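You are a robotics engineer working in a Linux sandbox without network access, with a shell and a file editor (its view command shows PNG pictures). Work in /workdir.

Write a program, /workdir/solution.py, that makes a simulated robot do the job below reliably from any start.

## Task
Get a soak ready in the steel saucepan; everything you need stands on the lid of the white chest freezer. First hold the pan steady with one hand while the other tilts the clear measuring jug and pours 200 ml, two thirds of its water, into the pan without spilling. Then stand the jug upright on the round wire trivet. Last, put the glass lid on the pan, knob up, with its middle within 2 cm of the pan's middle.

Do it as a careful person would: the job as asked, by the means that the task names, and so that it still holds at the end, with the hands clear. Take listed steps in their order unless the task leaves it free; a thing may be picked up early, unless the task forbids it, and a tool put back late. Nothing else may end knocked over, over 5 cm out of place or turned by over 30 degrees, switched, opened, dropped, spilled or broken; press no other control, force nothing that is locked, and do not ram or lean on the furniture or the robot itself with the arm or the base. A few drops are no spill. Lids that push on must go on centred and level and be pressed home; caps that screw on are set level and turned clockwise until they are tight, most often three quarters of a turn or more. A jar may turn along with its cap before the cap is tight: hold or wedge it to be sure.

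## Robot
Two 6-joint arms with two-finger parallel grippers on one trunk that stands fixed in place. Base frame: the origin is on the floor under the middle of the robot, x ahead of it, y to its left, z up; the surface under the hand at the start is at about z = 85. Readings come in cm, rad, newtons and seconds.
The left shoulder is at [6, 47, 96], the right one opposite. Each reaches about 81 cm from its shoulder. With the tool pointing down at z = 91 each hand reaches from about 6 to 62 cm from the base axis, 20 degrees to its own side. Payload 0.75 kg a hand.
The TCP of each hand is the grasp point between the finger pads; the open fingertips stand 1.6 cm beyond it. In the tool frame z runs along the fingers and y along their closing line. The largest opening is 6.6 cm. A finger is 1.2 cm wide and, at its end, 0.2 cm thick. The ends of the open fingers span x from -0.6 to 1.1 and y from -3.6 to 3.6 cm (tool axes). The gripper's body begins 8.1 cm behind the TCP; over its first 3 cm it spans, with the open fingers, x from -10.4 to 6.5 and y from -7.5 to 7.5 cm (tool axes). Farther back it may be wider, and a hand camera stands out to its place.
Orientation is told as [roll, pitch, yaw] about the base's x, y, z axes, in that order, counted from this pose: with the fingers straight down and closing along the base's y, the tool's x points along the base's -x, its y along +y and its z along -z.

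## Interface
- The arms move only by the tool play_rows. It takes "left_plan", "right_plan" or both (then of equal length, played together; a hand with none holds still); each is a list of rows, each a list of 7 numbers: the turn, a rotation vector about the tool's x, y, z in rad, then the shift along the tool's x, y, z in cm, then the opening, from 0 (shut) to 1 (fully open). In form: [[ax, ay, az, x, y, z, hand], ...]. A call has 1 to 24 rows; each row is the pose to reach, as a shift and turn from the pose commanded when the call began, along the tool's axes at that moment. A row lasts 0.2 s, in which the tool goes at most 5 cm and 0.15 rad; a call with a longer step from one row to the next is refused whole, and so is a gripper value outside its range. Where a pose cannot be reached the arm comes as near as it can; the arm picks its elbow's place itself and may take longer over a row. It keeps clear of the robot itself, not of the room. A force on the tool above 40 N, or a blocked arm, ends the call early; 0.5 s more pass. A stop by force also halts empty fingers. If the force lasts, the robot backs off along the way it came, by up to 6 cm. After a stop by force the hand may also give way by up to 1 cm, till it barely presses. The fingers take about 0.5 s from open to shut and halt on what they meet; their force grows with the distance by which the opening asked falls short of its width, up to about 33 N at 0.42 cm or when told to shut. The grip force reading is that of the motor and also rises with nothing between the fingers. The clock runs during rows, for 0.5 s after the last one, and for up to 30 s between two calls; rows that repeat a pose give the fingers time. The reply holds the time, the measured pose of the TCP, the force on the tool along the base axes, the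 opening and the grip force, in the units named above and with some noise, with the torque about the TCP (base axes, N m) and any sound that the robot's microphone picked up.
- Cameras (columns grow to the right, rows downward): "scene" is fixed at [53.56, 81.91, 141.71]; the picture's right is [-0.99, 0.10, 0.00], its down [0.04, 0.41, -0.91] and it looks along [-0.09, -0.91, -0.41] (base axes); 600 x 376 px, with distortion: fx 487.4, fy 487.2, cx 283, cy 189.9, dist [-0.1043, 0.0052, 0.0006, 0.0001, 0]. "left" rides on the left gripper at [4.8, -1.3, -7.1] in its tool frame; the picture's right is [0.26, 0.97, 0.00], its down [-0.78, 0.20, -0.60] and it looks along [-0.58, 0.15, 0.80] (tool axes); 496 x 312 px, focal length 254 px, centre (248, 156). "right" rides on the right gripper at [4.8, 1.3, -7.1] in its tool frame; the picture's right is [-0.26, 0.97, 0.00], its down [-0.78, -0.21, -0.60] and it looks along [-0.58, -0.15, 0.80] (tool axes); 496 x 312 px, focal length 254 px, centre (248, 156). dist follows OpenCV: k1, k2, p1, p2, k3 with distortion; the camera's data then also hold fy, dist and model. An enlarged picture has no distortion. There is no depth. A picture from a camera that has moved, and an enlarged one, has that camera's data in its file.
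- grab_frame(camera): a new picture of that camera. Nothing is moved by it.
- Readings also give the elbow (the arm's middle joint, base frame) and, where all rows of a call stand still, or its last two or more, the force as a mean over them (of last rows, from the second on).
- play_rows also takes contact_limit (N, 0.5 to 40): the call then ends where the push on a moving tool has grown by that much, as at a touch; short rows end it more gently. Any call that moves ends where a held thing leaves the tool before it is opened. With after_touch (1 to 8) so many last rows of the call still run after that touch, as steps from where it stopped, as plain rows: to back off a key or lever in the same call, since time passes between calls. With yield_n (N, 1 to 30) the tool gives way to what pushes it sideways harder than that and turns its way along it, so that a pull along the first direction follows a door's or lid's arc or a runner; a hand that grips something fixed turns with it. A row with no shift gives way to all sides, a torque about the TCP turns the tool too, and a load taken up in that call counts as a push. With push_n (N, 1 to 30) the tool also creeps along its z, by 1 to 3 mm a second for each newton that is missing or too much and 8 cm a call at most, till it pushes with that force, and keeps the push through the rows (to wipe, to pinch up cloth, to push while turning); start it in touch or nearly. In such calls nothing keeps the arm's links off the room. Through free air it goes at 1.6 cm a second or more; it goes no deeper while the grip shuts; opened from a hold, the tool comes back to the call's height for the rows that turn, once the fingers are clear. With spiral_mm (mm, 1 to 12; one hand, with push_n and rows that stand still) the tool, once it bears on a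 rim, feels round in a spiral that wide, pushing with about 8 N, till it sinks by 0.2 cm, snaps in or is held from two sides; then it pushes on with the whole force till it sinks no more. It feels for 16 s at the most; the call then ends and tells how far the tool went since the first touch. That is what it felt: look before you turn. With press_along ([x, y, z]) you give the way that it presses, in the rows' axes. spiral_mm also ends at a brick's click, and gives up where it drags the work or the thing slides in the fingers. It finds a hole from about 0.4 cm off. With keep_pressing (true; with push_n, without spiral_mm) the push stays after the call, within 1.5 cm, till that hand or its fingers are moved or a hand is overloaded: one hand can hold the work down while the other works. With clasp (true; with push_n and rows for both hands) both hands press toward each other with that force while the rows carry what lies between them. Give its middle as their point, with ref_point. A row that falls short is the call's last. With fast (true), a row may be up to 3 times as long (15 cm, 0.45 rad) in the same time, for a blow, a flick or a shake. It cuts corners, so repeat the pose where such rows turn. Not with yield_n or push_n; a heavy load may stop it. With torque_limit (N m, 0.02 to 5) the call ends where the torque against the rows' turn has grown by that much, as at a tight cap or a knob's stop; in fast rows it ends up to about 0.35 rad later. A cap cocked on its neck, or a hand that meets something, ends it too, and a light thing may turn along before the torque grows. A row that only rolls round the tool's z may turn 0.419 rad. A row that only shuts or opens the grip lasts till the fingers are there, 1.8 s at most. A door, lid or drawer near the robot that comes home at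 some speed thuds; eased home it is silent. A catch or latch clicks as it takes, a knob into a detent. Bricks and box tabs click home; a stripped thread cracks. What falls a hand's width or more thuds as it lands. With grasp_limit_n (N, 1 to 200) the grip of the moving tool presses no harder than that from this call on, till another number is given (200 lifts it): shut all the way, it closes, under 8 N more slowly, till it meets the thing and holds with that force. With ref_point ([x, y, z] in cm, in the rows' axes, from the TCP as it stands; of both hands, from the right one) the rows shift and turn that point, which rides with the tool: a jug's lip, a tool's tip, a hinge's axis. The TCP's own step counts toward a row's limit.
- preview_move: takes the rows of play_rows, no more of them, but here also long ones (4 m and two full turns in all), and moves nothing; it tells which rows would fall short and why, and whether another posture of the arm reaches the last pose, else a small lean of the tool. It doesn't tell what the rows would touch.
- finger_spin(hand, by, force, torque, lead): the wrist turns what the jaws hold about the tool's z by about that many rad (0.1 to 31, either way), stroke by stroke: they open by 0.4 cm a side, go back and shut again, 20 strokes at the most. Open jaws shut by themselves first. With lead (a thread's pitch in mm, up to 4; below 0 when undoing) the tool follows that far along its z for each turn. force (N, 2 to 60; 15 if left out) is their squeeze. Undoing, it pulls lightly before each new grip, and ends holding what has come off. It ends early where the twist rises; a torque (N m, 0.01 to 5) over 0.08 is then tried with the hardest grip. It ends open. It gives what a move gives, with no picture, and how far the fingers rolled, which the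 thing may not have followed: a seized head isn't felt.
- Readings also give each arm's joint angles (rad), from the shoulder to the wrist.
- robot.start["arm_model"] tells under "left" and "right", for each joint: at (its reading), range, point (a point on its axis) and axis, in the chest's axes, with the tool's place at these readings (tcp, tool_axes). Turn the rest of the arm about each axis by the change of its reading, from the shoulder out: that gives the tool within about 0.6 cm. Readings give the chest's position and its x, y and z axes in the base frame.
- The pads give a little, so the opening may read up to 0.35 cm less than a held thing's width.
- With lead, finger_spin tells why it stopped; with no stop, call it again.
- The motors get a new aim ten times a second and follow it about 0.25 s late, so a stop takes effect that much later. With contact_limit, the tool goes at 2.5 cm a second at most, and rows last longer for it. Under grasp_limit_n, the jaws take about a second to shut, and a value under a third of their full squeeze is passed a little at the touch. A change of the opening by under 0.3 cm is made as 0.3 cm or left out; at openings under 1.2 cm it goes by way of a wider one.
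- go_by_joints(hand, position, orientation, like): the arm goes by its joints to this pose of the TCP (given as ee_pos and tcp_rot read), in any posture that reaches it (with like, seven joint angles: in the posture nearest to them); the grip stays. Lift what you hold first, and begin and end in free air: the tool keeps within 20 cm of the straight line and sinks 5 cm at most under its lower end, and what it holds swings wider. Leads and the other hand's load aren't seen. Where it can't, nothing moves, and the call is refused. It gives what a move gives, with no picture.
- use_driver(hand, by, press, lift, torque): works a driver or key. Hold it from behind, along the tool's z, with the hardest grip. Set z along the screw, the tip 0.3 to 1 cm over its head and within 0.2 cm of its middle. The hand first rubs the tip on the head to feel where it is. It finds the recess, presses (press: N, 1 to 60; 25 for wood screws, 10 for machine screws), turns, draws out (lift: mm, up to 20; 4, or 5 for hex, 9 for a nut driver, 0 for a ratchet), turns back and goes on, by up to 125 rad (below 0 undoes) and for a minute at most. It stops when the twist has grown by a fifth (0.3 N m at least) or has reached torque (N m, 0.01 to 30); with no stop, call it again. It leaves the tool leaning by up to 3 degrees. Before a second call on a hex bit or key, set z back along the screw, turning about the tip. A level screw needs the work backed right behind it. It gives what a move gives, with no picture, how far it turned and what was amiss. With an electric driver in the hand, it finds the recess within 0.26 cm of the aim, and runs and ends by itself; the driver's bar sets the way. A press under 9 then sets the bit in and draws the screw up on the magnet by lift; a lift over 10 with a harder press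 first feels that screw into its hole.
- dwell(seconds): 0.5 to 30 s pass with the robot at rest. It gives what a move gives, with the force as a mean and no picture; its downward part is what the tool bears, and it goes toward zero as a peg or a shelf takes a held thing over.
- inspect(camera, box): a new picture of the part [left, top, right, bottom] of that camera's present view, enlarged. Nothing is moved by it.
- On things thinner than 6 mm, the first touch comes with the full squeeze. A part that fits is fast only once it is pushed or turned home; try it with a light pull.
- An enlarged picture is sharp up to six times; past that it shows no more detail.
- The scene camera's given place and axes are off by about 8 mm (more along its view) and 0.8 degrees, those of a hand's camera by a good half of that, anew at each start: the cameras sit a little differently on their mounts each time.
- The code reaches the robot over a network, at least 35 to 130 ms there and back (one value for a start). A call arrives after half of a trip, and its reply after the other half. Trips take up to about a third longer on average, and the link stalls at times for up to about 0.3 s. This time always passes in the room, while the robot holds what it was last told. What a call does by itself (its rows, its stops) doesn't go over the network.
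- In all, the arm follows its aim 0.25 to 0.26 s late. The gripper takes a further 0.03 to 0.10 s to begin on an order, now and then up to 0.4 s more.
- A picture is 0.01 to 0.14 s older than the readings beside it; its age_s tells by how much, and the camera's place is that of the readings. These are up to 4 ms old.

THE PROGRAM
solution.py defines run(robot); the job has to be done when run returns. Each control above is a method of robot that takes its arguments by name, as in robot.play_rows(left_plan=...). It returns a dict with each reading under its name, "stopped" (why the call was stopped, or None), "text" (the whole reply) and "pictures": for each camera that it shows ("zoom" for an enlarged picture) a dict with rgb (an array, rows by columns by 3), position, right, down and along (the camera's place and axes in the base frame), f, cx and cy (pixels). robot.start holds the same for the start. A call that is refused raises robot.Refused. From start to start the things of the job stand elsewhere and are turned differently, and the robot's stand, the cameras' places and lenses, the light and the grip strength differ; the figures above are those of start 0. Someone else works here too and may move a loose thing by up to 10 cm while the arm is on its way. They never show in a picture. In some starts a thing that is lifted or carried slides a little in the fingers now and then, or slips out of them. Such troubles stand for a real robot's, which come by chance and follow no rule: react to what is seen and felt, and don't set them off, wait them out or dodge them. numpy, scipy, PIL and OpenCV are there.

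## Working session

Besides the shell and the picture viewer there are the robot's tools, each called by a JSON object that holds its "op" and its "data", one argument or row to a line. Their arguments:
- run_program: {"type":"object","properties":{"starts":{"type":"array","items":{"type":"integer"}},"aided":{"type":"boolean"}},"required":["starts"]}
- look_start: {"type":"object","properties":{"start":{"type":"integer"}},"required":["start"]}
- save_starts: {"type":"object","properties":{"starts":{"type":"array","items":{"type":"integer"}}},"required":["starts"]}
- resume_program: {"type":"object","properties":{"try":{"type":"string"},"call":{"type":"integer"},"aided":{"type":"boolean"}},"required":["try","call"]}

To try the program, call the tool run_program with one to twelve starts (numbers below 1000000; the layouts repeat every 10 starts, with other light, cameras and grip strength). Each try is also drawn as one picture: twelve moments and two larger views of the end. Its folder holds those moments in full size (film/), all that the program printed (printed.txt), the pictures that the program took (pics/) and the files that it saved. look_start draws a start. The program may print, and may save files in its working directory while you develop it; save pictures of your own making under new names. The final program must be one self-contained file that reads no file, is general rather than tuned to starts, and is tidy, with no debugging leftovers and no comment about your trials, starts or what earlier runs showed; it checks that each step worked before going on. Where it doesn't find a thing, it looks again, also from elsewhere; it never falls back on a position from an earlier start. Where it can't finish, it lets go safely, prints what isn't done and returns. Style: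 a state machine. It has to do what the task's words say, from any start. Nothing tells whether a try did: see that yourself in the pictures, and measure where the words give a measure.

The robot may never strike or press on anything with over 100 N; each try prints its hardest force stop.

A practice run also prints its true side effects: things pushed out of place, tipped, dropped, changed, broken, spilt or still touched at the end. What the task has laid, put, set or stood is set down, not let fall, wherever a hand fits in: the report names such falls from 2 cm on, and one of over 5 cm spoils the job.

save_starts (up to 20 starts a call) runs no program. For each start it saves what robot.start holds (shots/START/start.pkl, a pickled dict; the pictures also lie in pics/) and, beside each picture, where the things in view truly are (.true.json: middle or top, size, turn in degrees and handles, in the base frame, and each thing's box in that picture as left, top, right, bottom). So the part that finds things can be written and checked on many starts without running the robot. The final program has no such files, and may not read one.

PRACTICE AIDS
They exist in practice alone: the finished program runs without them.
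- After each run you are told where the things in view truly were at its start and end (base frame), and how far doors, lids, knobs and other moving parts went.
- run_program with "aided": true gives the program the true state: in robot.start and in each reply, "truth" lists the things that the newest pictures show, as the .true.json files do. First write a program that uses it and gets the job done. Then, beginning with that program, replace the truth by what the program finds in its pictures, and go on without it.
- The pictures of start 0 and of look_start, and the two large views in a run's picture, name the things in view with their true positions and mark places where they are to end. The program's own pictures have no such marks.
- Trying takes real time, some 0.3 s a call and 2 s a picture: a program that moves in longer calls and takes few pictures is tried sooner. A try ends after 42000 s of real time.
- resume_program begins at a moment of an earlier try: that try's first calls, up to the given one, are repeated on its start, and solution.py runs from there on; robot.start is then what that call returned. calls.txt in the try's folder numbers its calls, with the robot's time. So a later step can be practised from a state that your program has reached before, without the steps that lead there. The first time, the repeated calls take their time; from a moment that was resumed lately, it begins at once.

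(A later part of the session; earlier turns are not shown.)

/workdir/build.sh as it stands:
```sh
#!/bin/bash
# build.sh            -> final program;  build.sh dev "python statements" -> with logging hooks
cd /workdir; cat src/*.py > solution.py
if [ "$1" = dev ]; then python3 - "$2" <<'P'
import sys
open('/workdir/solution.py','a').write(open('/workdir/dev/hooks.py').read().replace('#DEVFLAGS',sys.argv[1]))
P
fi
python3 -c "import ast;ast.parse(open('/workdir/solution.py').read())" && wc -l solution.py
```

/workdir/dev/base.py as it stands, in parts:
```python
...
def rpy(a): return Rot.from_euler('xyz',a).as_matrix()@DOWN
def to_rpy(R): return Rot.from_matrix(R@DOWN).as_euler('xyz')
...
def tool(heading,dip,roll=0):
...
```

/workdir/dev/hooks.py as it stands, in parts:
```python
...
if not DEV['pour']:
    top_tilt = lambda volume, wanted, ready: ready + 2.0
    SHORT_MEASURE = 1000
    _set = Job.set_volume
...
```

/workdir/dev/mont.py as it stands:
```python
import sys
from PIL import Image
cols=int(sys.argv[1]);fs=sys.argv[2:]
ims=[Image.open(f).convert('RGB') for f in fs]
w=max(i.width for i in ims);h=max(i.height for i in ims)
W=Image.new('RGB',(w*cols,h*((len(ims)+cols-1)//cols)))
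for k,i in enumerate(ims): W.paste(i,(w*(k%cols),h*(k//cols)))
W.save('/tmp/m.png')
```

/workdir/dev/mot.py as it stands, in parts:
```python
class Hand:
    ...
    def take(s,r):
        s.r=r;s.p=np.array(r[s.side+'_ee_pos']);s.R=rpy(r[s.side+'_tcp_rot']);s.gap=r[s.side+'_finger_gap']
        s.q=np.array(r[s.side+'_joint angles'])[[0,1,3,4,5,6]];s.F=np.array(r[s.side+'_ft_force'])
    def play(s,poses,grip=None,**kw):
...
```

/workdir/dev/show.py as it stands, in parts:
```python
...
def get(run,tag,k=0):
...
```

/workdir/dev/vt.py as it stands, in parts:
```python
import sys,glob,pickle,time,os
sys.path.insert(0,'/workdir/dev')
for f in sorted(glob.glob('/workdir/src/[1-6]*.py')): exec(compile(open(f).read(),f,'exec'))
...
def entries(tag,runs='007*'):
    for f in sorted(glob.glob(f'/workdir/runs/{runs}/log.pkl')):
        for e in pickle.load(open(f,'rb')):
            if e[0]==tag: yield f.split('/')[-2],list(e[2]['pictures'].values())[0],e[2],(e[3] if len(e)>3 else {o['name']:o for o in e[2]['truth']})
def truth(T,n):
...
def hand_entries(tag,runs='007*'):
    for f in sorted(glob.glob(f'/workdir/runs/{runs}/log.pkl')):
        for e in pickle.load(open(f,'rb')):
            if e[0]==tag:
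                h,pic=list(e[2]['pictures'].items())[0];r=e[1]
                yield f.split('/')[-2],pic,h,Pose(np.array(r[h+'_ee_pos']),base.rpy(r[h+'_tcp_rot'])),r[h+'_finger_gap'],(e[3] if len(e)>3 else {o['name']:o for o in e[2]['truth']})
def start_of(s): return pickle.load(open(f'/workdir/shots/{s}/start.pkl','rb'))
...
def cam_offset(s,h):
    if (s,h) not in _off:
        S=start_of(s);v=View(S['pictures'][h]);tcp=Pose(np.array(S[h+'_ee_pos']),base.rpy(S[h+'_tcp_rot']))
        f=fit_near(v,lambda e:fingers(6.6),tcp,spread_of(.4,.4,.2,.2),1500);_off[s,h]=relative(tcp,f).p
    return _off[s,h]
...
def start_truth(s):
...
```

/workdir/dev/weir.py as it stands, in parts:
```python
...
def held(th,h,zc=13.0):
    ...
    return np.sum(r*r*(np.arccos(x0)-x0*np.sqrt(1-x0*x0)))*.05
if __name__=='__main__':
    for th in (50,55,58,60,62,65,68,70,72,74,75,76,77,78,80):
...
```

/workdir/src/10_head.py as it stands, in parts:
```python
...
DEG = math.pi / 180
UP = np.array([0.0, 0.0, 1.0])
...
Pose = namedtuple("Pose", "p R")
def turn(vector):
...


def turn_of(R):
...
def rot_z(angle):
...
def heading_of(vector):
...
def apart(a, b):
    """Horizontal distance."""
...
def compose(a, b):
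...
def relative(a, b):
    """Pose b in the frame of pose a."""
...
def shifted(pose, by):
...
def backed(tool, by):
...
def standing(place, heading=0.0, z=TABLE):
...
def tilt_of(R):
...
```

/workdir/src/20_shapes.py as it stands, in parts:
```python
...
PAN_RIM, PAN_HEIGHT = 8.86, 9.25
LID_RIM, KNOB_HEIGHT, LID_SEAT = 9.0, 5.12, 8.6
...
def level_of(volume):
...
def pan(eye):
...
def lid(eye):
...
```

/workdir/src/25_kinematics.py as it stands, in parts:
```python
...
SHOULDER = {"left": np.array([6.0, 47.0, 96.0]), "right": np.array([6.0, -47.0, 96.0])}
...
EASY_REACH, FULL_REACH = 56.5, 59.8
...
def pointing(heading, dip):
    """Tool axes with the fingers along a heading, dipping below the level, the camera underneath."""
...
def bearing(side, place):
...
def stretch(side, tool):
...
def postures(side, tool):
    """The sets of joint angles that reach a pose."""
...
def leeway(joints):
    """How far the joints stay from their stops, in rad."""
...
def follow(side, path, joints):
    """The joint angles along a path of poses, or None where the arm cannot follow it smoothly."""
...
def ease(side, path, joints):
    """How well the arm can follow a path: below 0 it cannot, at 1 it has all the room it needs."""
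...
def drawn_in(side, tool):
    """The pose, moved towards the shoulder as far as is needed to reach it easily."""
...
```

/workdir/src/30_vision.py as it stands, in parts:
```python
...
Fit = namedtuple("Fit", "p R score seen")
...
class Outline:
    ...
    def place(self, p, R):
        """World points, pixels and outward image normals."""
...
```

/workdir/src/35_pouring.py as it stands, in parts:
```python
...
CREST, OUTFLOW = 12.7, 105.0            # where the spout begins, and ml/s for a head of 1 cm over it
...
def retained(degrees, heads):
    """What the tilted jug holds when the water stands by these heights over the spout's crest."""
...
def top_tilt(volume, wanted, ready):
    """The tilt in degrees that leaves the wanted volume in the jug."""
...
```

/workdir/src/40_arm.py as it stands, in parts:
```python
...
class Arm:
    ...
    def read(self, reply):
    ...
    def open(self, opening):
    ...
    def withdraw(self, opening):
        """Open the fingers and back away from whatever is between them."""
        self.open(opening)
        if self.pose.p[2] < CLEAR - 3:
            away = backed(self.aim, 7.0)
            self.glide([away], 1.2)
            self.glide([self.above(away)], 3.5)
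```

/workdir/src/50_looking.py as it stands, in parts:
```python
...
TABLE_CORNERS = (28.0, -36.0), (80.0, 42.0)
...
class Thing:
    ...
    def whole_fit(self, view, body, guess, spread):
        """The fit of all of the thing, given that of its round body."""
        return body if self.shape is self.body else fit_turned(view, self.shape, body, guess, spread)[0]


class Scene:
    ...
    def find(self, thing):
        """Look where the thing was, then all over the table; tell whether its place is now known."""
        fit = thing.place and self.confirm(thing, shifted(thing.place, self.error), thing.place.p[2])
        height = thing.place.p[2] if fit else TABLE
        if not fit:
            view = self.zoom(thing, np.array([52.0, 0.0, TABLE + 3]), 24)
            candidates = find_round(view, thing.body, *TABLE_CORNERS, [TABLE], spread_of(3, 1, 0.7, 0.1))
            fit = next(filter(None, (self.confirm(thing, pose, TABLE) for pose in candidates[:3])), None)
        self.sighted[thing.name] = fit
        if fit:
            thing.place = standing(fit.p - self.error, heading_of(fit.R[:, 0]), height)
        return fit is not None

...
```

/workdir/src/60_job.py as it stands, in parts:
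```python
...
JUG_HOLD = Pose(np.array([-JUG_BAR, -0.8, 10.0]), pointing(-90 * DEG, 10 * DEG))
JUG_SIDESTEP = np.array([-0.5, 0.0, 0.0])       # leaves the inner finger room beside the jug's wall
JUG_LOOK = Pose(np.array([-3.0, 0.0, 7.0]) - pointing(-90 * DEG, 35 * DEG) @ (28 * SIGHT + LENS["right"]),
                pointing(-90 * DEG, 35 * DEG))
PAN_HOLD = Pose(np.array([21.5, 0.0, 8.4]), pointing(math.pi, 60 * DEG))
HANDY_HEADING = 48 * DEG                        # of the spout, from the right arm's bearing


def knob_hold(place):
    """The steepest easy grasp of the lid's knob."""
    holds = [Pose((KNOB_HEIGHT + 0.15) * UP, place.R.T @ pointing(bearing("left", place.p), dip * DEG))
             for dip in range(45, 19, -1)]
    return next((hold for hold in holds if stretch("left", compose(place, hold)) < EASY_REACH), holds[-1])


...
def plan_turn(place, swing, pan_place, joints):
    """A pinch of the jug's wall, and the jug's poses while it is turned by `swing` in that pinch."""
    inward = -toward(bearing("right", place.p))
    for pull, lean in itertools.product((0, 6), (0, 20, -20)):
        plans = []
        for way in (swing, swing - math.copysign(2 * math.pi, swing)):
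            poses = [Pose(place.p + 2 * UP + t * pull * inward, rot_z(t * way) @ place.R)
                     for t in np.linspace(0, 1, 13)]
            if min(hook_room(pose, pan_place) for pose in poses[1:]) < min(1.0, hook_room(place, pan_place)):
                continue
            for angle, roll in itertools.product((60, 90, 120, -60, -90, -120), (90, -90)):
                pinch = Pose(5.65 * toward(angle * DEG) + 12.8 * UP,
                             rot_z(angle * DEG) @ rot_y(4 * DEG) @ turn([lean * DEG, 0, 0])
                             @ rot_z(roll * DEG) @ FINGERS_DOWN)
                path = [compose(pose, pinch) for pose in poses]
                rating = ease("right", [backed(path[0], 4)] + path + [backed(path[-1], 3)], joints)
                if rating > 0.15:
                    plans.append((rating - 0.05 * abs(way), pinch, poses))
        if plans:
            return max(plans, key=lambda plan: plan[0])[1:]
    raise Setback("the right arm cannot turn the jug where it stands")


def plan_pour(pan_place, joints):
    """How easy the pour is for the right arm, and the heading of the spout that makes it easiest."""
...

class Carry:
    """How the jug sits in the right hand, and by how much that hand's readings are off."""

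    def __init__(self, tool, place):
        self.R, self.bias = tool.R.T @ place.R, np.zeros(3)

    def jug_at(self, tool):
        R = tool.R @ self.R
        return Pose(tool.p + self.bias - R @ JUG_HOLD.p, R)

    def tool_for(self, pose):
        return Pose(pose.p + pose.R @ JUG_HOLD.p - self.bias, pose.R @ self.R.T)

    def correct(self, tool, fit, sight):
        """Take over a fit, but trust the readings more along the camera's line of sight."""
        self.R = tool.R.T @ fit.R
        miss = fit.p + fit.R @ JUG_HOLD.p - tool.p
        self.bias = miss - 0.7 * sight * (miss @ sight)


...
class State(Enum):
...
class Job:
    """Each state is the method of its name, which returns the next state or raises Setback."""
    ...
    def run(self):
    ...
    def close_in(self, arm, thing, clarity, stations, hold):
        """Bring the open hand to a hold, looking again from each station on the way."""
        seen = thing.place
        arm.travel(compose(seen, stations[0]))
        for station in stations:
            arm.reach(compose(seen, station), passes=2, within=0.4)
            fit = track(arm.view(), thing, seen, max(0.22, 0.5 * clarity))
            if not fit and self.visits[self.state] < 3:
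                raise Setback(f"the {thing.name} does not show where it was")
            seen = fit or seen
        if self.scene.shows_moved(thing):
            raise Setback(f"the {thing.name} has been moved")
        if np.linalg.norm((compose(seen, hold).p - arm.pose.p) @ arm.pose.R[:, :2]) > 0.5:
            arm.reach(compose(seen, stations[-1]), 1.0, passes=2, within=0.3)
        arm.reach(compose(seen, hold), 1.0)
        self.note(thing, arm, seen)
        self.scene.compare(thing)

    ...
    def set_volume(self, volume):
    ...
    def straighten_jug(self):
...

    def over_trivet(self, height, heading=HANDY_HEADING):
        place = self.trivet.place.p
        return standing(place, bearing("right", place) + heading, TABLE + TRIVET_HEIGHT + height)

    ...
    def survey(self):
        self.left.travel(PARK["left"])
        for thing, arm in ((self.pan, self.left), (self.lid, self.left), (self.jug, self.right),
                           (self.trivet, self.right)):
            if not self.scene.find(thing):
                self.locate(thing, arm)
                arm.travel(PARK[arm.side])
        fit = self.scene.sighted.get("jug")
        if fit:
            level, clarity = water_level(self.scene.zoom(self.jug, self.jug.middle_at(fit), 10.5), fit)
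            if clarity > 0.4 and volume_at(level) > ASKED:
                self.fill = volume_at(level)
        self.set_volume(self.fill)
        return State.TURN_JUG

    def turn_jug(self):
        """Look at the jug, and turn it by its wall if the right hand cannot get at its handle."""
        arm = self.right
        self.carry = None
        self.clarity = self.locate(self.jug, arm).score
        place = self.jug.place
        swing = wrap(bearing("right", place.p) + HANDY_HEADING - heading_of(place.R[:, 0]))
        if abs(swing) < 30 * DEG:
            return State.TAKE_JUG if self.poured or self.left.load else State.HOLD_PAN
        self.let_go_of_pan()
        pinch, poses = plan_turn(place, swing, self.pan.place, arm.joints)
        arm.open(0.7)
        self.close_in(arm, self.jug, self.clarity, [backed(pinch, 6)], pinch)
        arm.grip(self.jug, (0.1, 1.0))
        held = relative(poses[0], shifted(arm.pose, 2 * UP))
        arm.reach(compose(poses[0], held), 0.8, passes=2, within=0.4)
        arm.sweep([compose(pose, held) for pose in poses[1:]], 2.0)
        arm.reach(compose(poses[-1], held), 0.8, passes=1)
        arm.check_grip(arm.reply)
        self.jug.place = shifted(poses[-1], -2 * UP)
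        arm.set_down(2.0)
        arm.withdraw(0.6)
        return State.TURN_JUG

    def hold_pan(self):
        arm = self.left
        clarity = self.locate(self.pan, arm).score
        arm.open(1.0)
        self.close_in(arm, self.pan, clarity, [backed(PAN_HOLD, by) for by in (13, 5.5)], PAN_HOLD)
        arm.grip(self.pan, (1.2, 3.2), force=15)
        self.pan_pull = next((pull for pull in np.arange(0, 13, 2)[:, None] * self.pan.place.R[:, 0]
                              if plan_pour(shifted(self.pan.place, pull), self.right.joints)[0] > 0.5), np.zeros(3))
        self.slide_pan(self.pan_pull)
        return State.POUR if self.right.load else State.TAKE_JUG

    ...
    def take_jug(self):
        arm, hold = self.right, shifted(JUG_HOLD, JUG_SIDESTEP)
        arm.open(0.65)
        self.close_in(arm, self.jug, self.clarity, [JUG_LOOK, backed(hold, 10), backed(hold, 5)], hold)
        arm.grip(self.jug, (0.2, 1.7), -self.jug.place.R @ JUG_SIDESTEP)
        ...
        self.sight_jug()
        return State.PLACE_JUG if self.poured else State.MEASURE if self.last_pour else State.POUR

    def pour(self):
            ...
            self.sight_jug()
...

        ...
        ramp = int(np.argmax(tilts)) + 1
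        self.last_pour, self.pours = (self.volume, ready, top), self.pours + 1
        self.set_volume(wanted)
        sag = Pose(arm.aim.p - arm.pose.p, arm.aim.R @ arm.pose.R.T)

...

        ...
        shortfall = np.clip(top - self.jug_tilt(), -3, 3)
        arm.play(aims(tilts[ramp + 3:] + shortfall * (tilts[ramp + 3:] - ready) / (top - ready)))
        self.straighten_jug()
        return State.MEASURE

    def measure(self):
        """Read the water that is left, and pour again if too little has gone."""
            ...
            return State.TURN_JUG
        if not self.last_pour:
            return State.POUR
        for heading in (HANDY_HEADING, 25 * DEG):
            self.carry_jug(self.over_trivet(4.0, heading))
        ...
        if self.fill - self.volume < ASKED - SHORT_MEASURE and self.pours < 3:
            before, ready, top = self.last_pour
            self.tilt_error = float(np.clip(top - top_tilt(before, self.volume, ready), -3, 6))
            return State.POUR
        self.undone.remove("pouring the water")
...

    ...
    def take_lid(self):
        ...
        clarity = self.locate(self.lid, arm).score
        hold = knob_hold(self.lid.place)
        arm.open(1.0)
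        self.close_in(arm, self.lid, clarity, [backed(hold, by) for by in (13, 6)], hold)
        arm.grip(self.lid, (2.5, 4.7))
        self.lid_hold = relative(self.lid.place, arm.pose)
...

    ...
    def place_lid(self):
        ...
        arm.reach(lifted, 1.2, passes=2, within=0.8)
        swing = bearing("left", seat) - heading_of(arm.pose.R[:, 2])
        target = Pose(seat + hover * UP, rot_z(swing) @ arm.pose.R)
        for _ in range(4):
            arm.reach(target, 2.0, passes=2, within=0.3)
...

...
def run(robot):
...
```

```bash
cd /workdir; wc -l src/*; cat > dev/mock.py <<'E'
"""Kinematic stand-in for the robot: catches plain errors and unreachable moves in the state machine."""
import sys;sys.path.insert(0,'/workdir/dev')
import vt
from vt import *
import base
class Refused(Exception): pass
class Mock:
    Refused=Refused
    def __init__(s,start,events=None):
        s.S=start_of(start);s.start=s.S;T=start_truth(start);s.W={n:truth(T,n) for n in('jug','pan','lid','trivet')}
        s.W['jug']=standing(s.W['jug'].p,heading_of(s.W['jug'].R[:,0]));s.vol=300
        s.aim={h:Pose(np.array(s.S[h+'_ee_pos']),base.rpy(s.S[h+'_tcp_rot'])) for h in('left','right')};s.pose=dict(s.aim)
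        s.q={h:np.delete(s.S[h+'_joint angles'],2) for h in s.aim};s.gap={h:6.6 for h in s.aim};s.held={h:None for h in s.aim};s.t=0;s.F={h:0 for h in s.aim};s.n=0
        s.events=events or {};s.worst=[0,9,9];s.cam=None
    def reply(s,stopped=None):
        r={'stopped':stopped,'clock':s.t}
        for h in s.aim:
            r.update({h+'_ee_pos':s.pose[h].p,h+'_tcp_rot':base.to_rpy(s.pose[h].R),h+'_ft_force':[0,0,s.F[h]],h+'_finger_gap':s.gap[h],h+'_joint angles':np.insert(s.q[h],2,0)})
        return r
    def go(s,h,P,smooth=True):
        s.aim[h]=P;s.F[h]=0
        if s.held[h]:
            n,rel=s.held[h];o=compose(P,rel)
            floor=85+(1.5 if n=='jug' and apart(o.p,s.W['trivet'].p)<11 else 8.6 if n=='lid' and apart(o.p,s.W['pan'].p)<5 else 0)
            if o.p[2]<floor: s.F[h]=6*(floor-o.p[2]);P=shifted(P,(floor-o.p[2])*UP)
            s.W[n]=compose(P,rel)
            if n=='jug':
                hs=np.linspace(0,4,21);d=tilt_of(o.R)/DEG
                if d>30:
                    for _ in range(2): hd=np.interp(s.vol,retained(d,hs),hs);s.vol-=.1*OUTFLOW*hd**2/(1+.1*hd)
        o=postures(h,P)
        if not o: print('  UNREACHABLE',h,s.job.state.name,P.p,round(stretch(h,P),1));s.pose[h]=P;return
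        q=min(o,key=lambda q:np.abs(q-s.q[h]).sum())
        if smooth and np.abs(q-s.q[h]).max()>.6: print('  JUMP',h,s.job.state.name,s.q[h],q)
        s.worst=[max(s.worst[0],stretch(h,P)),min(s.worst[1],leeway(q)),min(s.worst[2],abs(q[4]))]
        s.q[h]=q;s.pose[h]=P
    def play_rows(s,left_plan=None,right_plan=None,**k):
        h='left' if left_plan else 'right';rows=np.array(left_plan or right_plan);a=s.aim[h];last=a;assert len(rows)<=24
        s.n+=1;key=(s.job.state.name,s.job.visits[s.job.state]);s.cnt=getattr(s,'cnt',Counter());s.cnt[key]+=1
        ev=s.events.get(key+(s.cnt[key],))
        if ev and ev(s,h): return s.reply('mock stop')
        for r in rows:
            P=compose(a,Pose(r[3:6],turn(r[:3])));d=relative(last,P)
            if np.linalg.norm(d.p)>5 or np.linalg.norm(turn_of(d.R))>.15: raise Refused('long row')
            s.go(h,P);last=P;s.t+=.2
        s.t+=.6
        if rows[-1,6]>0: s.gap[h]=6.6*rows[-1,6];s.held[h]=None
        elif not s.held[h] and s.gap[h]>0:
            s.gap[h]=0
            for n,pt,g in(('jug',JUG_HOLD.p,1),('pan',PAN_HOLD.p,2.2),('lid',5.2*UP,3.9),('jug',None,.3)):
                loc=relative(s.W[n],s.pose[h]).p
                if (np.linalg.norm(loc-pt)<2 if pt is not None else abs(np.hypot(*loc[:2])-5.65)<1.5 and 11<loc[2]<15):
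                    s.gap[h]=g;s.held[h]=n,relative(s.pose[h],s.W[n]);break
        return s.reply()
    def go_by_joints(s,hand,position,orientation,like):
        assert len(like)==7
        s.go(hand,Pose(np.array(position),base.rpy(orientation)),False);s.t+=2.5;return s.reply()
    def dwell(s,seconds): s.t+=seconds;return s.reply()
    def grab_frame(s,camera): s.cam=camera;return {'pictures':{camera:s.S['pictures'][camera]}}
    def inspect(s,camera,box): return {'pictures':{'zoom':s.S['pictures']['scene']}}
def trial(start,events=None,prep=None):
    m=Mock(start,events);G=vt.__dict__
    if prep: prep(m)
    def of(shape):
        n=getattr(shape,'func',shape).__name__.replace('round_','');return n
    def near(view,shape,guess,spread,tries=0):
        n=of(shape)
        if n not in m.W: return Fit(guess.p,guess.R,.7,1)
        o=m.W[n];return Fit(o.p,o.R,.7,1) if np.linalg.norm(o.p-guess.p)<2.5*spread[0]+1 else Fit(guess.p,guess.R,.1,1)
    G['fit_near']=near;G['polish']=lambda v,sh,p,g,sp:near(v,sh,g,sp)
    G['find_round']=lambda v,sh,lo,hi,hs,sp:[(lambda o:Fit(o.p,o.R,.7,1) if np.all(o.p[:2]>lo)and np.all(o.p[:2]<hi) else Fit(np.r_[lo,85.],np.eye(3),.1,1))(m.W[of(sh)])]
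    G['fit_turned']=lambda v,sh,b,g,sp:[b]
    G['water_level']=lambda v,p:(level_of(m.vol),.6)
    m.job=Job(m);m.job.run()
    print(start,'t',round(m.t),'vol',round(m.vol),'jug',m.W['jug'].p-m.W['trivet'].p,'lid',m.W['lid'].p-m.W['pan'].p,'worst',np.array(m.worst),{k.name:v for k,v in m.job.visits.items() if v>1})
    return m
if __name__=='__main__':
    for s in range(10): trial(s)
E
python3 dev/mock.py
```

```text
   99 src/10_head.py
  164 src/20_shapes.py
   90 src/25_kinematics.py
  248 src/30_vision.py
   49 src/35_pouring.py
  145 src/40_arm.py
  106 src/50_looking.py
  489 src/60_job.py
 1390 total
Poured 175 ml.
Poured 207 ml.
The lid is 0.0 cm from the pan's middle.
Done.
0 t 124 vol 93 jug [ 0.  -0.   1.5] lid [0.  0.  8.6] worst [56.5   0.28  0.01] {'POUR': 2, 'MEASURE': 2}
Poured 175 ml.
Poured 207 ml.
The lid is 0.0 cm from the pan's middle.
Done.
1 t 123 vol 93 jug [ 0.  -0.   1.5] lid [-0.   0.   8.6] worst [56.5   0.3   0.29] {'POUR': 2, 'MEASURE': 2}
Poured 175 ml.
Poured 207 ml.
The lid is 0.0 cm from the pan's middle.
Done.
2 t 125 vol 93 jug [ 0.  -0.   1.5] lid [0.  0.  8.6] worst [56.5   0.3   0.34] {'POUR': 2, 'MEASURE': 2}
Poured 175 ml.
Poured 207 ml.
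The lid is 0.0 cm from the pan's middle.
Done.
3 t 153 vol 93 jug [ 0.  -0.   1.5] lid [0.  0.  8.6] worst [56.5   0.3   0.42] {'TURN_JUG': 2, 'POUR': 2, 'MEASURE': 2}
Poured 175 ml.
Poured 207 ml.
The lid is 0.0 cm from the pan's middle.
Done.
4 t 123 vol 93 jug [-0.   0.   1.5] lid [0.  0.  8.6] worst [56.5  0.3  0.4] {'POUR': 2, 'MEASURE': 2}
Poured 175 ml.
Poured 207 ml.
The lid is 0.0 cm from the pan's middle.
Done.
5 t 156 vol 93 jug [-0.  -0.   1.5] lid [ 0.  -0.   8.6] worst [59.68  0.24  0.35] {'TURN_JUG': 2, 'POUR': 2, 'MEASURE': 2}
Poured 175 ml.
Poured 207 ml.
The lid is 0.0 cm from the pan's middle.
Done.
6 t 125 vol 93 jug [-0.  -0.   1.5] lid [-0.   0.   8.6] worst [56.5   0.29  0.05] {'POUR': 2, 'MEASURE': 2}
Poured 175 ml.
Poured 207 ml.
The lid is 0.0 cm from the pan's middle.
Done.
7 t 124 vol 93 jug [0.  0.  1.5] lid [ 0.  -0.   8.6] worst [56.5   0.04  0.4 ] {'POUR': 2, 'MEASURE': 2}
Poured 175 ml.
Poured 207 ml.
The lid is 0.0 cm from the pan's middle.
Done.
8 t 153 vol 93 jug [ 0.  -0.   1.5] lid [ 0.  -0.   8.6] worst [57.39  0.3   0.4 ] {'TURN_JUG': 2, 'POUR': 2, 'MEASURE': 2}
Poured 175 ml.
Poured 207 ml.
The lid is 0.0 cm from the pan's middle.
Done.
9 t 150 vol 93 jug [ 0.  -0.   1.5] lid [0.  0.  8.6] worst [56.5   0.3   0.45] {'TURN_JUG': 2, 'POUR': 2, 'MEASURE': 2}
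```

```bash
cd /workdir; python3 - <<'E'
s=open('dev/mock.py').read()
s=s.replace("        s.worst=[max","""        if (stretch(h,P)>58 or leeway(q)<.15 or abs(q[4])<.15) and getattr(s,'said',0)!=(h,s.job.state): s.said=(h,s.job.state);print('  tight',h,s.job.state.name,P.p,round(stretch(h,P),1),q)
        s.worst=[max""")
s=s.replace("        s.t+=.6\n","""        s.t+=.6
        if h=='right' and s.job.state.name=='POUR':
            for _ in range(3): s.go(h,P)
""")
open('dev/mock.py','w').write(s)
E
python3 dev/mock.py | grep -v -E "^(Done|The lid is)"
```

```text
Poured 201 ml.
  tight left TAKE_LID [ 61.83  19.13 101.82] 47.3 [ 0.46  0.38  1.55 -0.    0.13 -0.  ]
  tight left PLACE_LID [ 56.55  13.4  103.29] 46.2 [ 0.58  0.31  1.6   0.14  0.15 -0.15]
0 t 110 vol 99 jug [ 0.  -0.   1.5] lid [0.  0.  8.6] worst [56.5   0.28  0.01] {}
Poured 201 ml.
1 t 109 vol 99 jug [ 0.  -0.   1.5] lid [-0.   0.   8.6] worst [56.5   0.3   0.29] {}
Poured 201 ml.
2 t 109 vol 99 jug [ 0.  -0.   1.5] lid [0.  0.  8.6] worst [56.5   0.3   0.34] {}
Poured 201 ml.
3 t 137 vol 99 jug [ 0.  -0.   1.5] lid [0.  0.  8.6] worst [56.5   0.3   0.42] {'TURN_JUG': 2}
Poured 201 ml.
4 t 109 vol 99 jug [0.  0.  1.5] lid [0.  0.  8.6] worst [56.5  0.3  0.4] {}
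  tight right TURN_JUG [ 44.61 -13.36 102.22] 58.5 [ 0.7   0.65  0.72  0.04  1.82 -0.92]
Poured 201 ml.
5 t 142 vol 99 jug [ 0.  -0.   1.5] lid [ 0.  -0.   8.6] worst [59.68  0.24  0.35] {'TURN_JUG': 2}
Poured 201 ml.
  tight left TAKE_LID [60.54 16.94 99.42] 46.9 [ 0.5   0.41  1.56  0.    0.12 -0.  ]
  tight left PLACE_LID [ 47.     2.2  101.37] 46.1 [ 0.83  0.34  1.61  0.    0.15 -0.  ]
6 t 110 vol 99 jug [ 0.  -0.   1.5] lid [-0.   0.   8.6] worst [56.5   0.29  0.05] {}
  tight right TAKE_JUG [ 36.17 -28.24  96.74] 16.9 [ 0.74 -0.13  2.77 -2.72  0.93  2.94]
  tight right POUR [ 46.36 -23.14  99.17] 28.4 [ 0.64  0.07  2.36 -2.77  0.72  2.9 ]
Poured 201 ml.
7 t 109 vol 99 jug [ 0.  -0.   1.5] lid [ 0.  -0.   8.6] worst [56.5   0.04  0.4 ] {}
Poured 201 ml.
8 t 138 vol 99 jug [ 0.  -0.   1.5] lid [ 0.  -0.   8.6] worst [57.39  0.3   0.4 ] {'TURN_JUG': 2}
Poured 201 ml.
9 t 134 vol 99 jug [-0.  -0.   1.5] lid [0.  0.  8.6] worst [56.5   0.3   0.45] {'TURN_JUG': 2}
```

```bash
cd /workdir; cat > /tmp/p.py <<'E'
import sys;sys.path.insert(0,'/workdir/dev')
from vt import *
hold=shifted(JUG_HOLD,JUG_SIDESTEP)
print(JUG_LOOK.p)
for J in ([40,-16.7],[34.4,-7.5],[37,-11.3],[40.5,-20.2],[42.8,-9.5],[38,-19.4],[40.6,-15.5],[33,-25],[48,-5]):
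    b=bearing('right',np.r_[J,85]);out=[]
    for d in range(0,91,10):
        P=standing(J,b+d*DEG)
        path=[compose(P,s) for s in (JUG_LOOK,backed(hold,10),backed(hold,5),hold,shifted(hold,4*UP))]
        q=follow('right',path,np.array([1,.3,1.7,-1.5,.6,2]))
        out.append(f"{d}:"+('--' if q is None else f"{min(stretch('right',t) for t in path):.0f}/{np.abs(q[:,4]).min():.1f}/{min(leeway(x) for x in q):.2f}"))
    print(J,round(apart(J,SHOULDER['right'])),*out)
E
python3 /tmp/p.py
```

```text
[-4.3  18.92 12.2 ]
[40, -16.7] 46 0:40/1.8/0.18 10:37/1.6/0.36 20:33/1.5/0.50 30:30/1.4/0.50 40:25/1.2/0.43 50:21/1.0/0.34 60:17/0.9/0.21 70:-- 80:-- 90:--
[34.4, -7.5] 49 0:43/1.8/0.13 10:39/1.6/0.36 20:36/1.5/0.52 30:32/1.3/0.55 40:28/1.2/0.48 50:23/1.0/0.38 60:20/0.8/0.25 70:-- 80:-- 90:--
[37, -11.3] 47 0:42/1.8/0.16 10:38/1.6/0.37 20:35/1.5/0.51 30:31/1.3/0.53 40:27/1.2/0.46 50:22/1.0/0.36 60:19/0.8/0.23 70:-- 80:-- 90:--
[40.5, -20.2] 44 0:39/1.8/0.20 10:35/1.6/0.35 20:31/1.5/0.49 30:28/1.4/0.47 40:24/1.2/0.41 50:19/1.0/0.32 60:15/0.9/0.19 70:-- 80:-- 90:--
[42.8, -9.5] 53 0:-- 10:43/1.6/0.33 20:39/1.5/0.54 30:36/1.3/0.62 40:31/1.1/0.54 50:27/1.0/0.44 60:24/0.8/0.30 70:-- 80:-- 90:--
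[38, -19.4] 42 0:37/1.8/0.21 10:34/1.6/0.35 20:30/1.5/0.48 30:27/1.4/0.45 40:23/1.2/0.39 50:18/1.0/0.30 60:14/0.9/0.18 70:-- 80:-- 90:--
[40.6, -15.5] 47 0:41/1.8/0.17 10:38/1.6/0.36 20:34/1.5/0.51 30:31/1.3/0.52 40:26/1.2/0.45 50:22/1.0/0.36 60:18/0.8/0.22 70:-- 80:-- 90:--
[33, -25] 35 0:31/1.8/0.21 10:28/1.7/0.32 20:24/1.6/0.37 30:20/1.4/0.35 40:17/1.3/0.31 50:13/1.1/0.20 60:9/0.9/0.05 70:-- 80:-- 90:12/0.9/0.18
[48, -5] 59 0:-- 10:-- 20:46/1.4/0.50 30:42/1.3/0.68 40:37/1.1/0.67 50:33/0.9/0.56 60:30/0.7/0.40 70:-- 80:-- 90:28/0.1/0.70
```

```bash
cd /workdir; python3 dev/mont.py 2 shots/17/pics/*scene.png shots/18/pics/*scene.png runs/007_start8/film/05*.png runs/007_start8/film/11*.png
```

```text
(no output)
```

View /tmp/m.png

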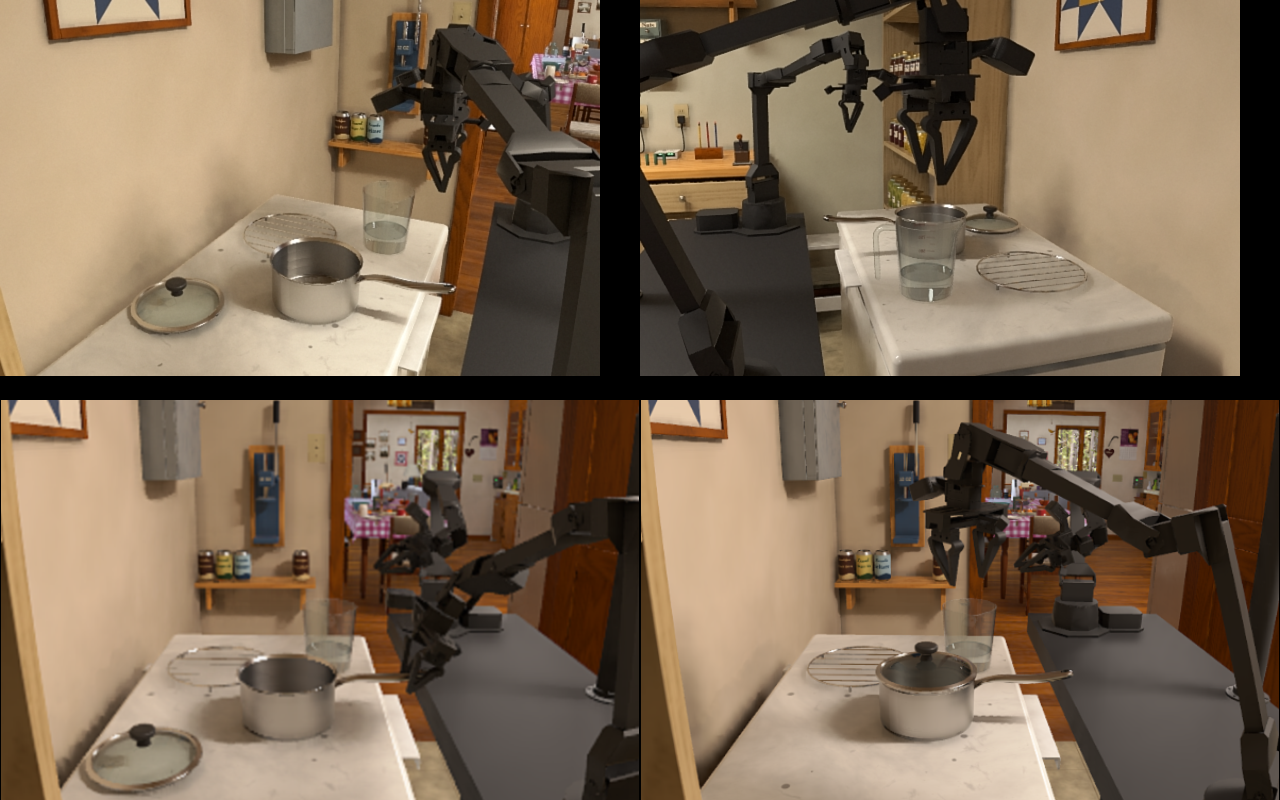

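```bash
cd /workdir; python3 - <<'E'
s=open('src/60_job.py').read()
s=s.replace('''HANDY_HEADING = 48 * DEG                        # of the spout, from the right arm's bearing


def knob_hold(place):
    """The steepest easy grasp of the lid's knob."""
    holds = [Pose((KNOB_HEIGHT + 0.15) * UP, place.R.T @ pointing(bearing("left", place.p), dip * DEG))
             for dip in range(45, 19, -1)]
    return next((hold for hold in holds if stretch("left", compose(place, hold)) < EASY_REACH), holds[-1])
''','''TAKING_HEADING, PLACING_HEADING = 38 * DEG, 48 * DEG       # of the spout, from the right arm's bearing


def knob_hold(place, back=0.0):
    """The steepest grasp of the lid's knob that is within reach, or a pose that far short of one."""
    holds = [backed(Pose((KNOB_HEIGHT + 0.15) * UP, place.R.T @ pointing(bearing("left", place.p), dip * DEG)), back)
             for dip in range(45, 19, -1)]
    return next((hold for hold in holds if stretch("left", compose(place, hold)) < EASY_REACH + 1), holds[-1])


def swung_to(place, tool, joints):
    """The left hand at a place, turned about the upright so that its wrist stays bent."""
    straight = bearing("left", place) - heading_of(tool.R[:, 2])
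    options = [Pose(place, rot_z(straight - degrees * DEG) @ tool.R) for degrees in (0, 15, 30, 45)]
    return max(options, key=lambda option: min(0.8, ease("left", [option, shifted(option, -4 * UP)], joints)))
''')
s=s.replace("heading=HANDY_HEADING","heading=PLACING_HEADING").replace("(HANDY_HEADING, 25 * DEG)","(PLACING_HEADING, 25 * DEG)")
s=s.replace("+ HANDY_HEADING - heading_of","+ TAKING_HEADING - heading_of").replace("abs(swing) < 30 * DEG","abs(swing) < 20 * DEG")
s=s.replace('''        hold = knob_hold(self.lid.place)
        arm.open(1.0)
        self.close_in(arm, self.lid, clarity, [backed(hold, by) for by in (13, 6)], hold)
''','''        *stations, hold = (knob_hold(self.lid.place, back) for back in (13, 6, 0))
        arm.open(1.0)
        self.close_in(arm, self.lid, clarity, stations, hold)
''')
s=s.replace('''        swing = bearing("left", seat) - heading_of(arm.pose.R[:, 2])
        target = Pose(seat + hover * UP, rot_z(swing) @ arm.pose.R)
''','''        target = swung_to(seat + hover * UP, arm.pose, arm.joints)
''')
s=s.replace('''[backed(pinch, 6)], pinch)''','''[backed(pinch, 5)], pinch)''').replace("[backed(path[0], 4)] + path + [backed(path[-1], 3)]","[backed(path[0], 5)] + path + [backed(path[-1], 3)]")
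s=s.replace('''        if np.linalg.norm((compose(seen, hold).p - arm.pose.p) @ arm.pose.R[:, :2]) > 0.5:
''','''        if np.linalg.norm(compose(seen, stations[-1]).p - arm.pose.p) > 0.7:
''')
open('src/60_job.py','w').write(s)
s=open('src/40_arm.py').read()
s=s.replace("away = backed(self.aim, 7.0)","away = drawn_in(self.side, backed(self.aim, 7.0)) if self.aim.R[2, 2] > -0.8 else backed(self.aim, 5.0)")
s=s.replace("away = drawn_in(self.side, backed(self.aim, 7.0)) if self.aim.R[2, 2] > -0.8 else backed(self.aim, 5.0)","away = backed(self.aim, 5.0 if self.aim.R[2, 2] < -0.9 else 7.0)")
open('src/40_arm.py','w').write(s)
E
python3 dev/mock.py | grep -v -E "^(Done|The lid is)"
cat > /tmp/ev.py <<'E'
import sys;sys.path.insert(0,'/workdir/dev')
from mock import *
def move(n,d):
    def f(m,h): m.W[n]=shifted(m.W[n],np.r_[d,0.])
    return f
def drop(m,h):
    n=m.held[h][0];m.held[h]=None;m.gap[h]=0;m.W[n]=standing(m.W[n].p,heading_of(m.W[n].R[:,0]));return True
stop=lambda m,h:True
for name,s,ev in [('pan far',0,{('HOLD_PAN',1,2):move('pan',[3,9])}),('pan near',9,{('HOLD_PAN',1,2):move('pan',[5,-5])}),('jug',5,{('TURN_JUG',1,2):move('jug',[6,3])}),('jug2',1,{('TAKE_JUG',1,3):move('jug',[0,-9])}),
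   ('lid',0,{('TAKE_LID',1,2):move('lid',[0,-7])}),('lid2',8,{('TAKE_LID',1,2):move('lid',[-5,8])}),('trivet',2,{('PLACE_JUG',1,1):move('trivet',[5,-7])}),('pan late',2,{('PLACE_LID',1,2):move('pan',[5,6])}),
   ('drop jug',2,{('POUR',1,1):drop}),('drop jug late',2,{('PLACE_JUG',1,1):drop}),('drop lid',2,{('PLACE_LID',1,1):drop}),('stop pour',2,{('POUR',1,6):stop}),('stop pinch',3,{('TURN_JUG',1,7):stop}),('stop lid',3,{('PLACE_LID',1,3):stop}),
   ('give up',3,{('PLACE_LID',k,2):stop for k in range(1,9)}),('give up2',3,{('PLACE_JUG',k,1):stop for k in range(1,9)})]:
    print('##',name);trial(s,ev)
E
python3 /tmp/ev.py 2>&1 | grep -v -E "^(Done|The lid is 0.0)" | uniq
```

```text
Poured 201 ml.
0 t 109 vol 99 jug [ 0.  -0.   1.5] lid [0.  0.  8.6] worst [57.36  0.26  0.33] {}
Poured 201 ml.
1 t 109 vol 99 jug [ 0.  -0.   1.5] lid [ 0.  -0.   8.6] worst [57.45  0.3   0.5 ] {}
Poured 201 ml.
2 t 109 vol 99 jug [ 0.  -0.   1.5] lid [0.  0.  8.6] worst [57.28  0.3   0.52] {}
Poured 201 ml.
3 t 137 vol 99 jug [-0.  -0.   1.5] lid [-0.   0.   8.6] worst [56.73  0.3   0.52] {'TURN_JUG': 2}
Poured 201 ml.
4 t 109 vol 99 jug [0.  0.  1.5] lid [0.  0.  8.6] worst [56.5  0.3  0.5] {}
Poured 201 ml.
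5 t 142 vol 99 jug [ 0.  -0.   1.5] lid [ 0.  -0.   8.6] worst [57.9  0.3  0.5] {'TURN_JUG': 2}
Poured 201 ml.
6 t 109 vol 99 jug [ 0.  -0.   1.5] lid [0.  0.  8.6] worst [57.46  0.26  0.39] {}
Poured 201 ml.
7 t 136 vol 99 jug [0.  0.  1.5] lid [ 0.  -0.   8.6] worst [56.5   0.3   0.45] {'TURN_JUG': 2}
Poured 201 ml.
8 t 138 vol 99 jug [-0.  -0.   1.5] lid [ 0.  -0.   8.6] worst [56.5   0.3   0.42] {'TURN_JUG': 2}
Poured 201 ml.
9 t 135 vol 99 jug [-0.  -0.   1.5] lid [ 0.  -0.   8.6] worst [56.5   0.3   0.51] {'TURN_JUG': 2}
## pan far
HOLD_PAN: the pan is no longer where it was
  tight right POUR [ 59.9    3.66 108.93] 58.4 [ 0.89  0.84  0.74 -1.34  0.55  0.6 ]
  UNREACHABLE right POUR [ 57.78   7.79 110.29] 60.7
  UNREACHABLE right POUR [ 57.22   8.88 110.83] 61.5
  UNREACHABLE right POUR [ 56.62  10.06 111.35] 62.2
  UNREACHABLE right POUR [ 55.97  11.31 111.96] 63.1
  UNREACHABLE right POUR [ 56.62  10.06 111.35] 62.2
  UNREACHABLE right POUR [ 57.22   8.88 110.83] 61.5
  UNREACHABLE right POUR [ 57.78   7.79 110.29] 60.7
Poured 201 ml.
0 t 124 vol 99 jug [ 0.  -0.   1.5] lid [ 0.  -0.   8.6] worst [60.13  0.23  0.26] {'HOLD_PAN': 2}
## pan near
HOLD_PAN: the pan is no longer where it was
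Poured 201 ml.
9 t 145 vol 99 jug [-0.  -0.   1.5] lid [-0.   0.   8.6] worst [56.5   0.3   0.51] {'TURN_JUG': 2, 'HOLD_PAN': 2}
## jug
TURN_JUG: the jug is no longer where it was
TURN_JUG: the right arm cannot turn the jug where it stands
Not done: pouring the water, standing the jug on the trivet, putting the lid on.
5 t 44 vol 300 jug [-14.15   3.55   0.  ] lid [25.1 10.7  0. ] worst [56.94  0.3   1.43] {'TURN_JUG': 8}
## jug2
TAKE_JUG: the jug is no longer where it was
Poured 201 ml.
1 t 124 vol 99 jug [-0.   0.   1.5] lid [ 0.  -0.   8.6] worst [57.45  0.29  0.5 ] {'TURN_JUG': 2, 'TAKE_JUG': 2}
## lid
Poured 201 ml.
TAKE_LID: the lid is no longer where it was
  tight left TAKE_LID [71.42  7.41 90.87] 58.1 [ 0.54  1.05  0.77 -0.    0.15  0.  ]
  tight left PLACE_LID [71.82  7.17 91.4 ] 58.2 [ 0.54  1.06  0.76 -0.    0.1   0.  ]
0 t 124 vol 99 jug [ 0.  -0.   1.5] lid [ 0.  -0.   8.6] worst [58.51  0.12  0.1 ] {'TAKE_LID': 2}
## lid2
Poured 201 ml.
TAKE_LID: the lid is no longer where it was
8 t 153 vol 99 jug [-0.  -0.   1.5] lid [ 0.  -0.   8.6] worst [56.5   0.3   0.25] {'TURN_JUG': 2, 'TAKE_LID': 2}
## trivet
Poured 201 ml.
2 t 111 vol 99 jug [-0.  -0.   1.5] lid [0.  0.  8.6] worst [57.28  0.3   0.52] {}
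## pan late
Poured 201 ml.
PLACE_LID: the pan has been moved
2 t 114 vol 99 jug [ 0.  -0.   1.5] lid [0.  0.  8.6] worst [57.28  0.3   0.52] {'PLACE_LID': 2}
## drop jug
POUR: the right arm was stopped: mock stop
Recovering: the right hand does not hold the jug
Poured 201 ml.
2 t 132 vol 99 jug [0.  0.  1.5] lid [0.  0.  8.6] worst [57.28  0.3   0.52] {'TURN_JUG': 2, 'TAKE_JUG': 2, 'POUR': 2, 'MEASURE': 2}
## drop jug late
Poured 201 ml.
PLACE_JUG: the right arm was stopped: mock stop
Recovering: the right hand does not hold the jug
2 t 133 vol 99 jug [ 0.  -0.   1.5] lid [0.  0.  8.6] worst [57.28  0.3   0.52] {'TURN_JUG': 2, 'TAKE_JUG': 2, 'PLACE_JUG': 3}
## drop lid
Poured 201 ml.
PLACE_LID: the left arm was stopped: mock stop
Recovering: the left hand does not hold the lid
2 t 131 vol 99 jug [ 0.  -0.   1.5] lid [0.  0.  8.6] worst [57.28  0.3   0.51] {'TAKE_LID': 2, 'PLACE_LID': 3}
## stop pour
POUR: the right arm was stopped: mock stop
Poured 174 ml.
Poured 218 ml.
2 t 123 vol 82 jug [-0.  -0.   1.5] lid [0.  0.  8.6] worst [57.28  0.3   0.52] {'POUR': 2, 'MEASURE': 2}
## stop pinch
TURN_JUG: the right arm was stopped: mock stop
Poured 201 ml.
3 t 162 vol 99 jug [ 0.  -0.   1.5] lid [-0.   0.   8.6] worst [56.73  0.3   0.52] {'TURN_JUG': 3}
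## stop lid
Poured 201 ml.
PLACE_LID: the left arm was stopped: mock stop
3 t 141 vol 99 jug [-0.  -0.   1.5] lid [-0.   0.   8.6] worst [56.73  0.3   0.52] {'TURN_JUG': 2, 'PLACE_LID': 2}
## give up
Poured 201 ml.
PLACE_LID: the left arm was stopped: mock stop
Not done: putting the lid on.
3 t 148 vol 99 jug [-0.  -0.   1.5] lid [21.2  7.2  0. ] worst [57.25  0.3   0.52] {'TURN_JUG': 2, 'PLACE_LID': 8}
## give up2
Poured 201 ml.
PLACE_JUG: the right arm was stopped: mock stop
Not done: standing the jug on the trivet, putting the lid on.
3 t 101 vol 99 jug [ 0.  -0.   1.5] lid [21.2  7.2  0. ] worst [56.5   0.3   0.66] {'TURN_JUG': 2, 'PLACE_JUG': 8}
```

```bash
cd /workdir; python3 - <<'E'
s=open('src/60_job.py').read()
s=s.replace('''        self.pan_pull = next((pull for pull in np.arange(0, 13, 2)[:, None] * self.pan.place.R[:, 0]
                              if plan_pour(shifted(self.pan.place, pull), self.right.joints)[0] > 0.5), np.zeros(3))
''','''        self.pan_pull = plan_pull(self.pan.place, self.right.joints)
''')
s=s.replace('''class Carry:''','''def plan_pull(pan_place, joints):
    """How far to draw the pan along its handle, if at all, to bring it within reach of the pour."""
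    lengths = np.arange(0.0, max(pan_place.p[0] - TABLE_CORNERS[0][0] - PAN_RIM, 1.0), 2.0)
    return max(lengths[:, None] * pan_place.R[:, 0],
               key=lambda pull: min(0.5, plan_pour(shifted(pan_place, pull), joints)[0]))


class Carry:''')
s=s.replace("itertools.product((0, 6), (0, 20, -20))","itertools.product((0, 6, 12), (0, 20, -20, 35, -35))")
s=s.replace("t * pull * inward","min(1.0, 3 * t) * pull * inward")
s=s.replace('''        self.last_pour, self.pours = (self.volume, ready, top), self.pours + 1
        self.set_volume(wanted)
''','''        before, self.last_pour, self.pours = self.volume, None, self.pours + 1
''')
s=s.replace('''/ (top - ready)))
        self.straighten_jug()
''','''/ (top - ready)))
        self.last_pour = before, ready, top
        self.set_volume(wanted)
        self.straighten_jug()
''')
s=s.replace("State.MEASURE if self.last_pour else State.POUR","State.MEASURE if self.pours else State.POUR")
s=s.replace('''        if not self.last_pour:
            return State.POUR
''','''        if not self.pours:
            return State.POUR
''')
s=s.replace('''            before, ready, top = self.last_pour
            self.tilt_error = float(np.clip(top - top_tilt(before, self.volume, ready), -3, 6))
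''','''            if self.last_pour:
                before, ready, top = self.last_pour
                self.tilt_error = float(np.clip(top - top_tilt(before, self.volume, ready), -3, 6))
''')
open('src/60_job.py','w').write(s)
s=open('dev/hooks.py').read()
s=s.replace("    top_tilt = lambda volume, wanted, ready: ready + 2.0\n","    top_tilt = lambda volume, wanted, ready: ready + 1.0\n")
open('dev/hooks.py','w').write(s)
E
sed -i "s/move('jug',\[6,3\])/move('jug',[7,-2])/" /tmp/ev.py; python3 /tmp/ev.py 2>&1 | grep -v -E "^(Done|The lid is 0.0)" | uniq | head -24; ./build.sh dev "DEV['pour']=False"
```

```text
## pan far
HOLD_PAN: the pan is no longer where it was
Poured 201 ml.
0 t 130 vol 99 jug [-0.  -0.   1.5] lid [ 0.  -0.   8.6] worst [57.47  0.26  0.33] {'HOLD_PAN': 2}
## pan near
HOLD_PAN: the pan is no longer where it was
Poured 201 ml.
9 t 145 vol 99 jug [-0.  -0.   1.5] lid [-0.   0.   8.6] worst [56.5   0.3   0.51] {'TURN_JUG': 2, 'HOLD_PAN': 2}
## jug
TURN_JUG: the jug is no longer where it was
  tight right TURN_JUG [ 51.63 -16.05 101.37] 58.2 [ 0.39  0.72  0.75  0.62  1.66 -1.4 ]
Poured 201 ml.
5 t 156 vol 99 jug [-0.  -0.   1.5] lid [ 0.  -0.   8.6] worst [59.    0.28  0.5 ] {'TURN_JUG': 3}
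## jug2
TAKE_JUG: the jug is no longer where it was
Poured 201 ml.
1 t 124 vol 99 jug [-0.   0.   1.5] lid [ 0.  -0.   8.6] worst [57.45  0.29  0.5 ] {'TURN_JUG': 2, 'TAKE_JUG': 2}
## lid
Poured 201 ml.
TAKE_LID: the lid is no longer where it was
  tight left TAKE_LID [71.42  7.41 90.87] 58.1 [ 0.54  1.05  0.77 -0.    0.15  0.  ]
  tight left PLACE_LID [71.82  7.17 91.4 ] 58.2 [ 0.54  1.06  0.76 -0.    0.1   0.  ]
0 t 124 vol 99 jug [ 0.  -0.   1.5] lid [ 0.  -0.   8.6] worst [58.51  0.12  0.1 ] {'TAKE_LID': 2}
## lid2
1492 solution.py
```

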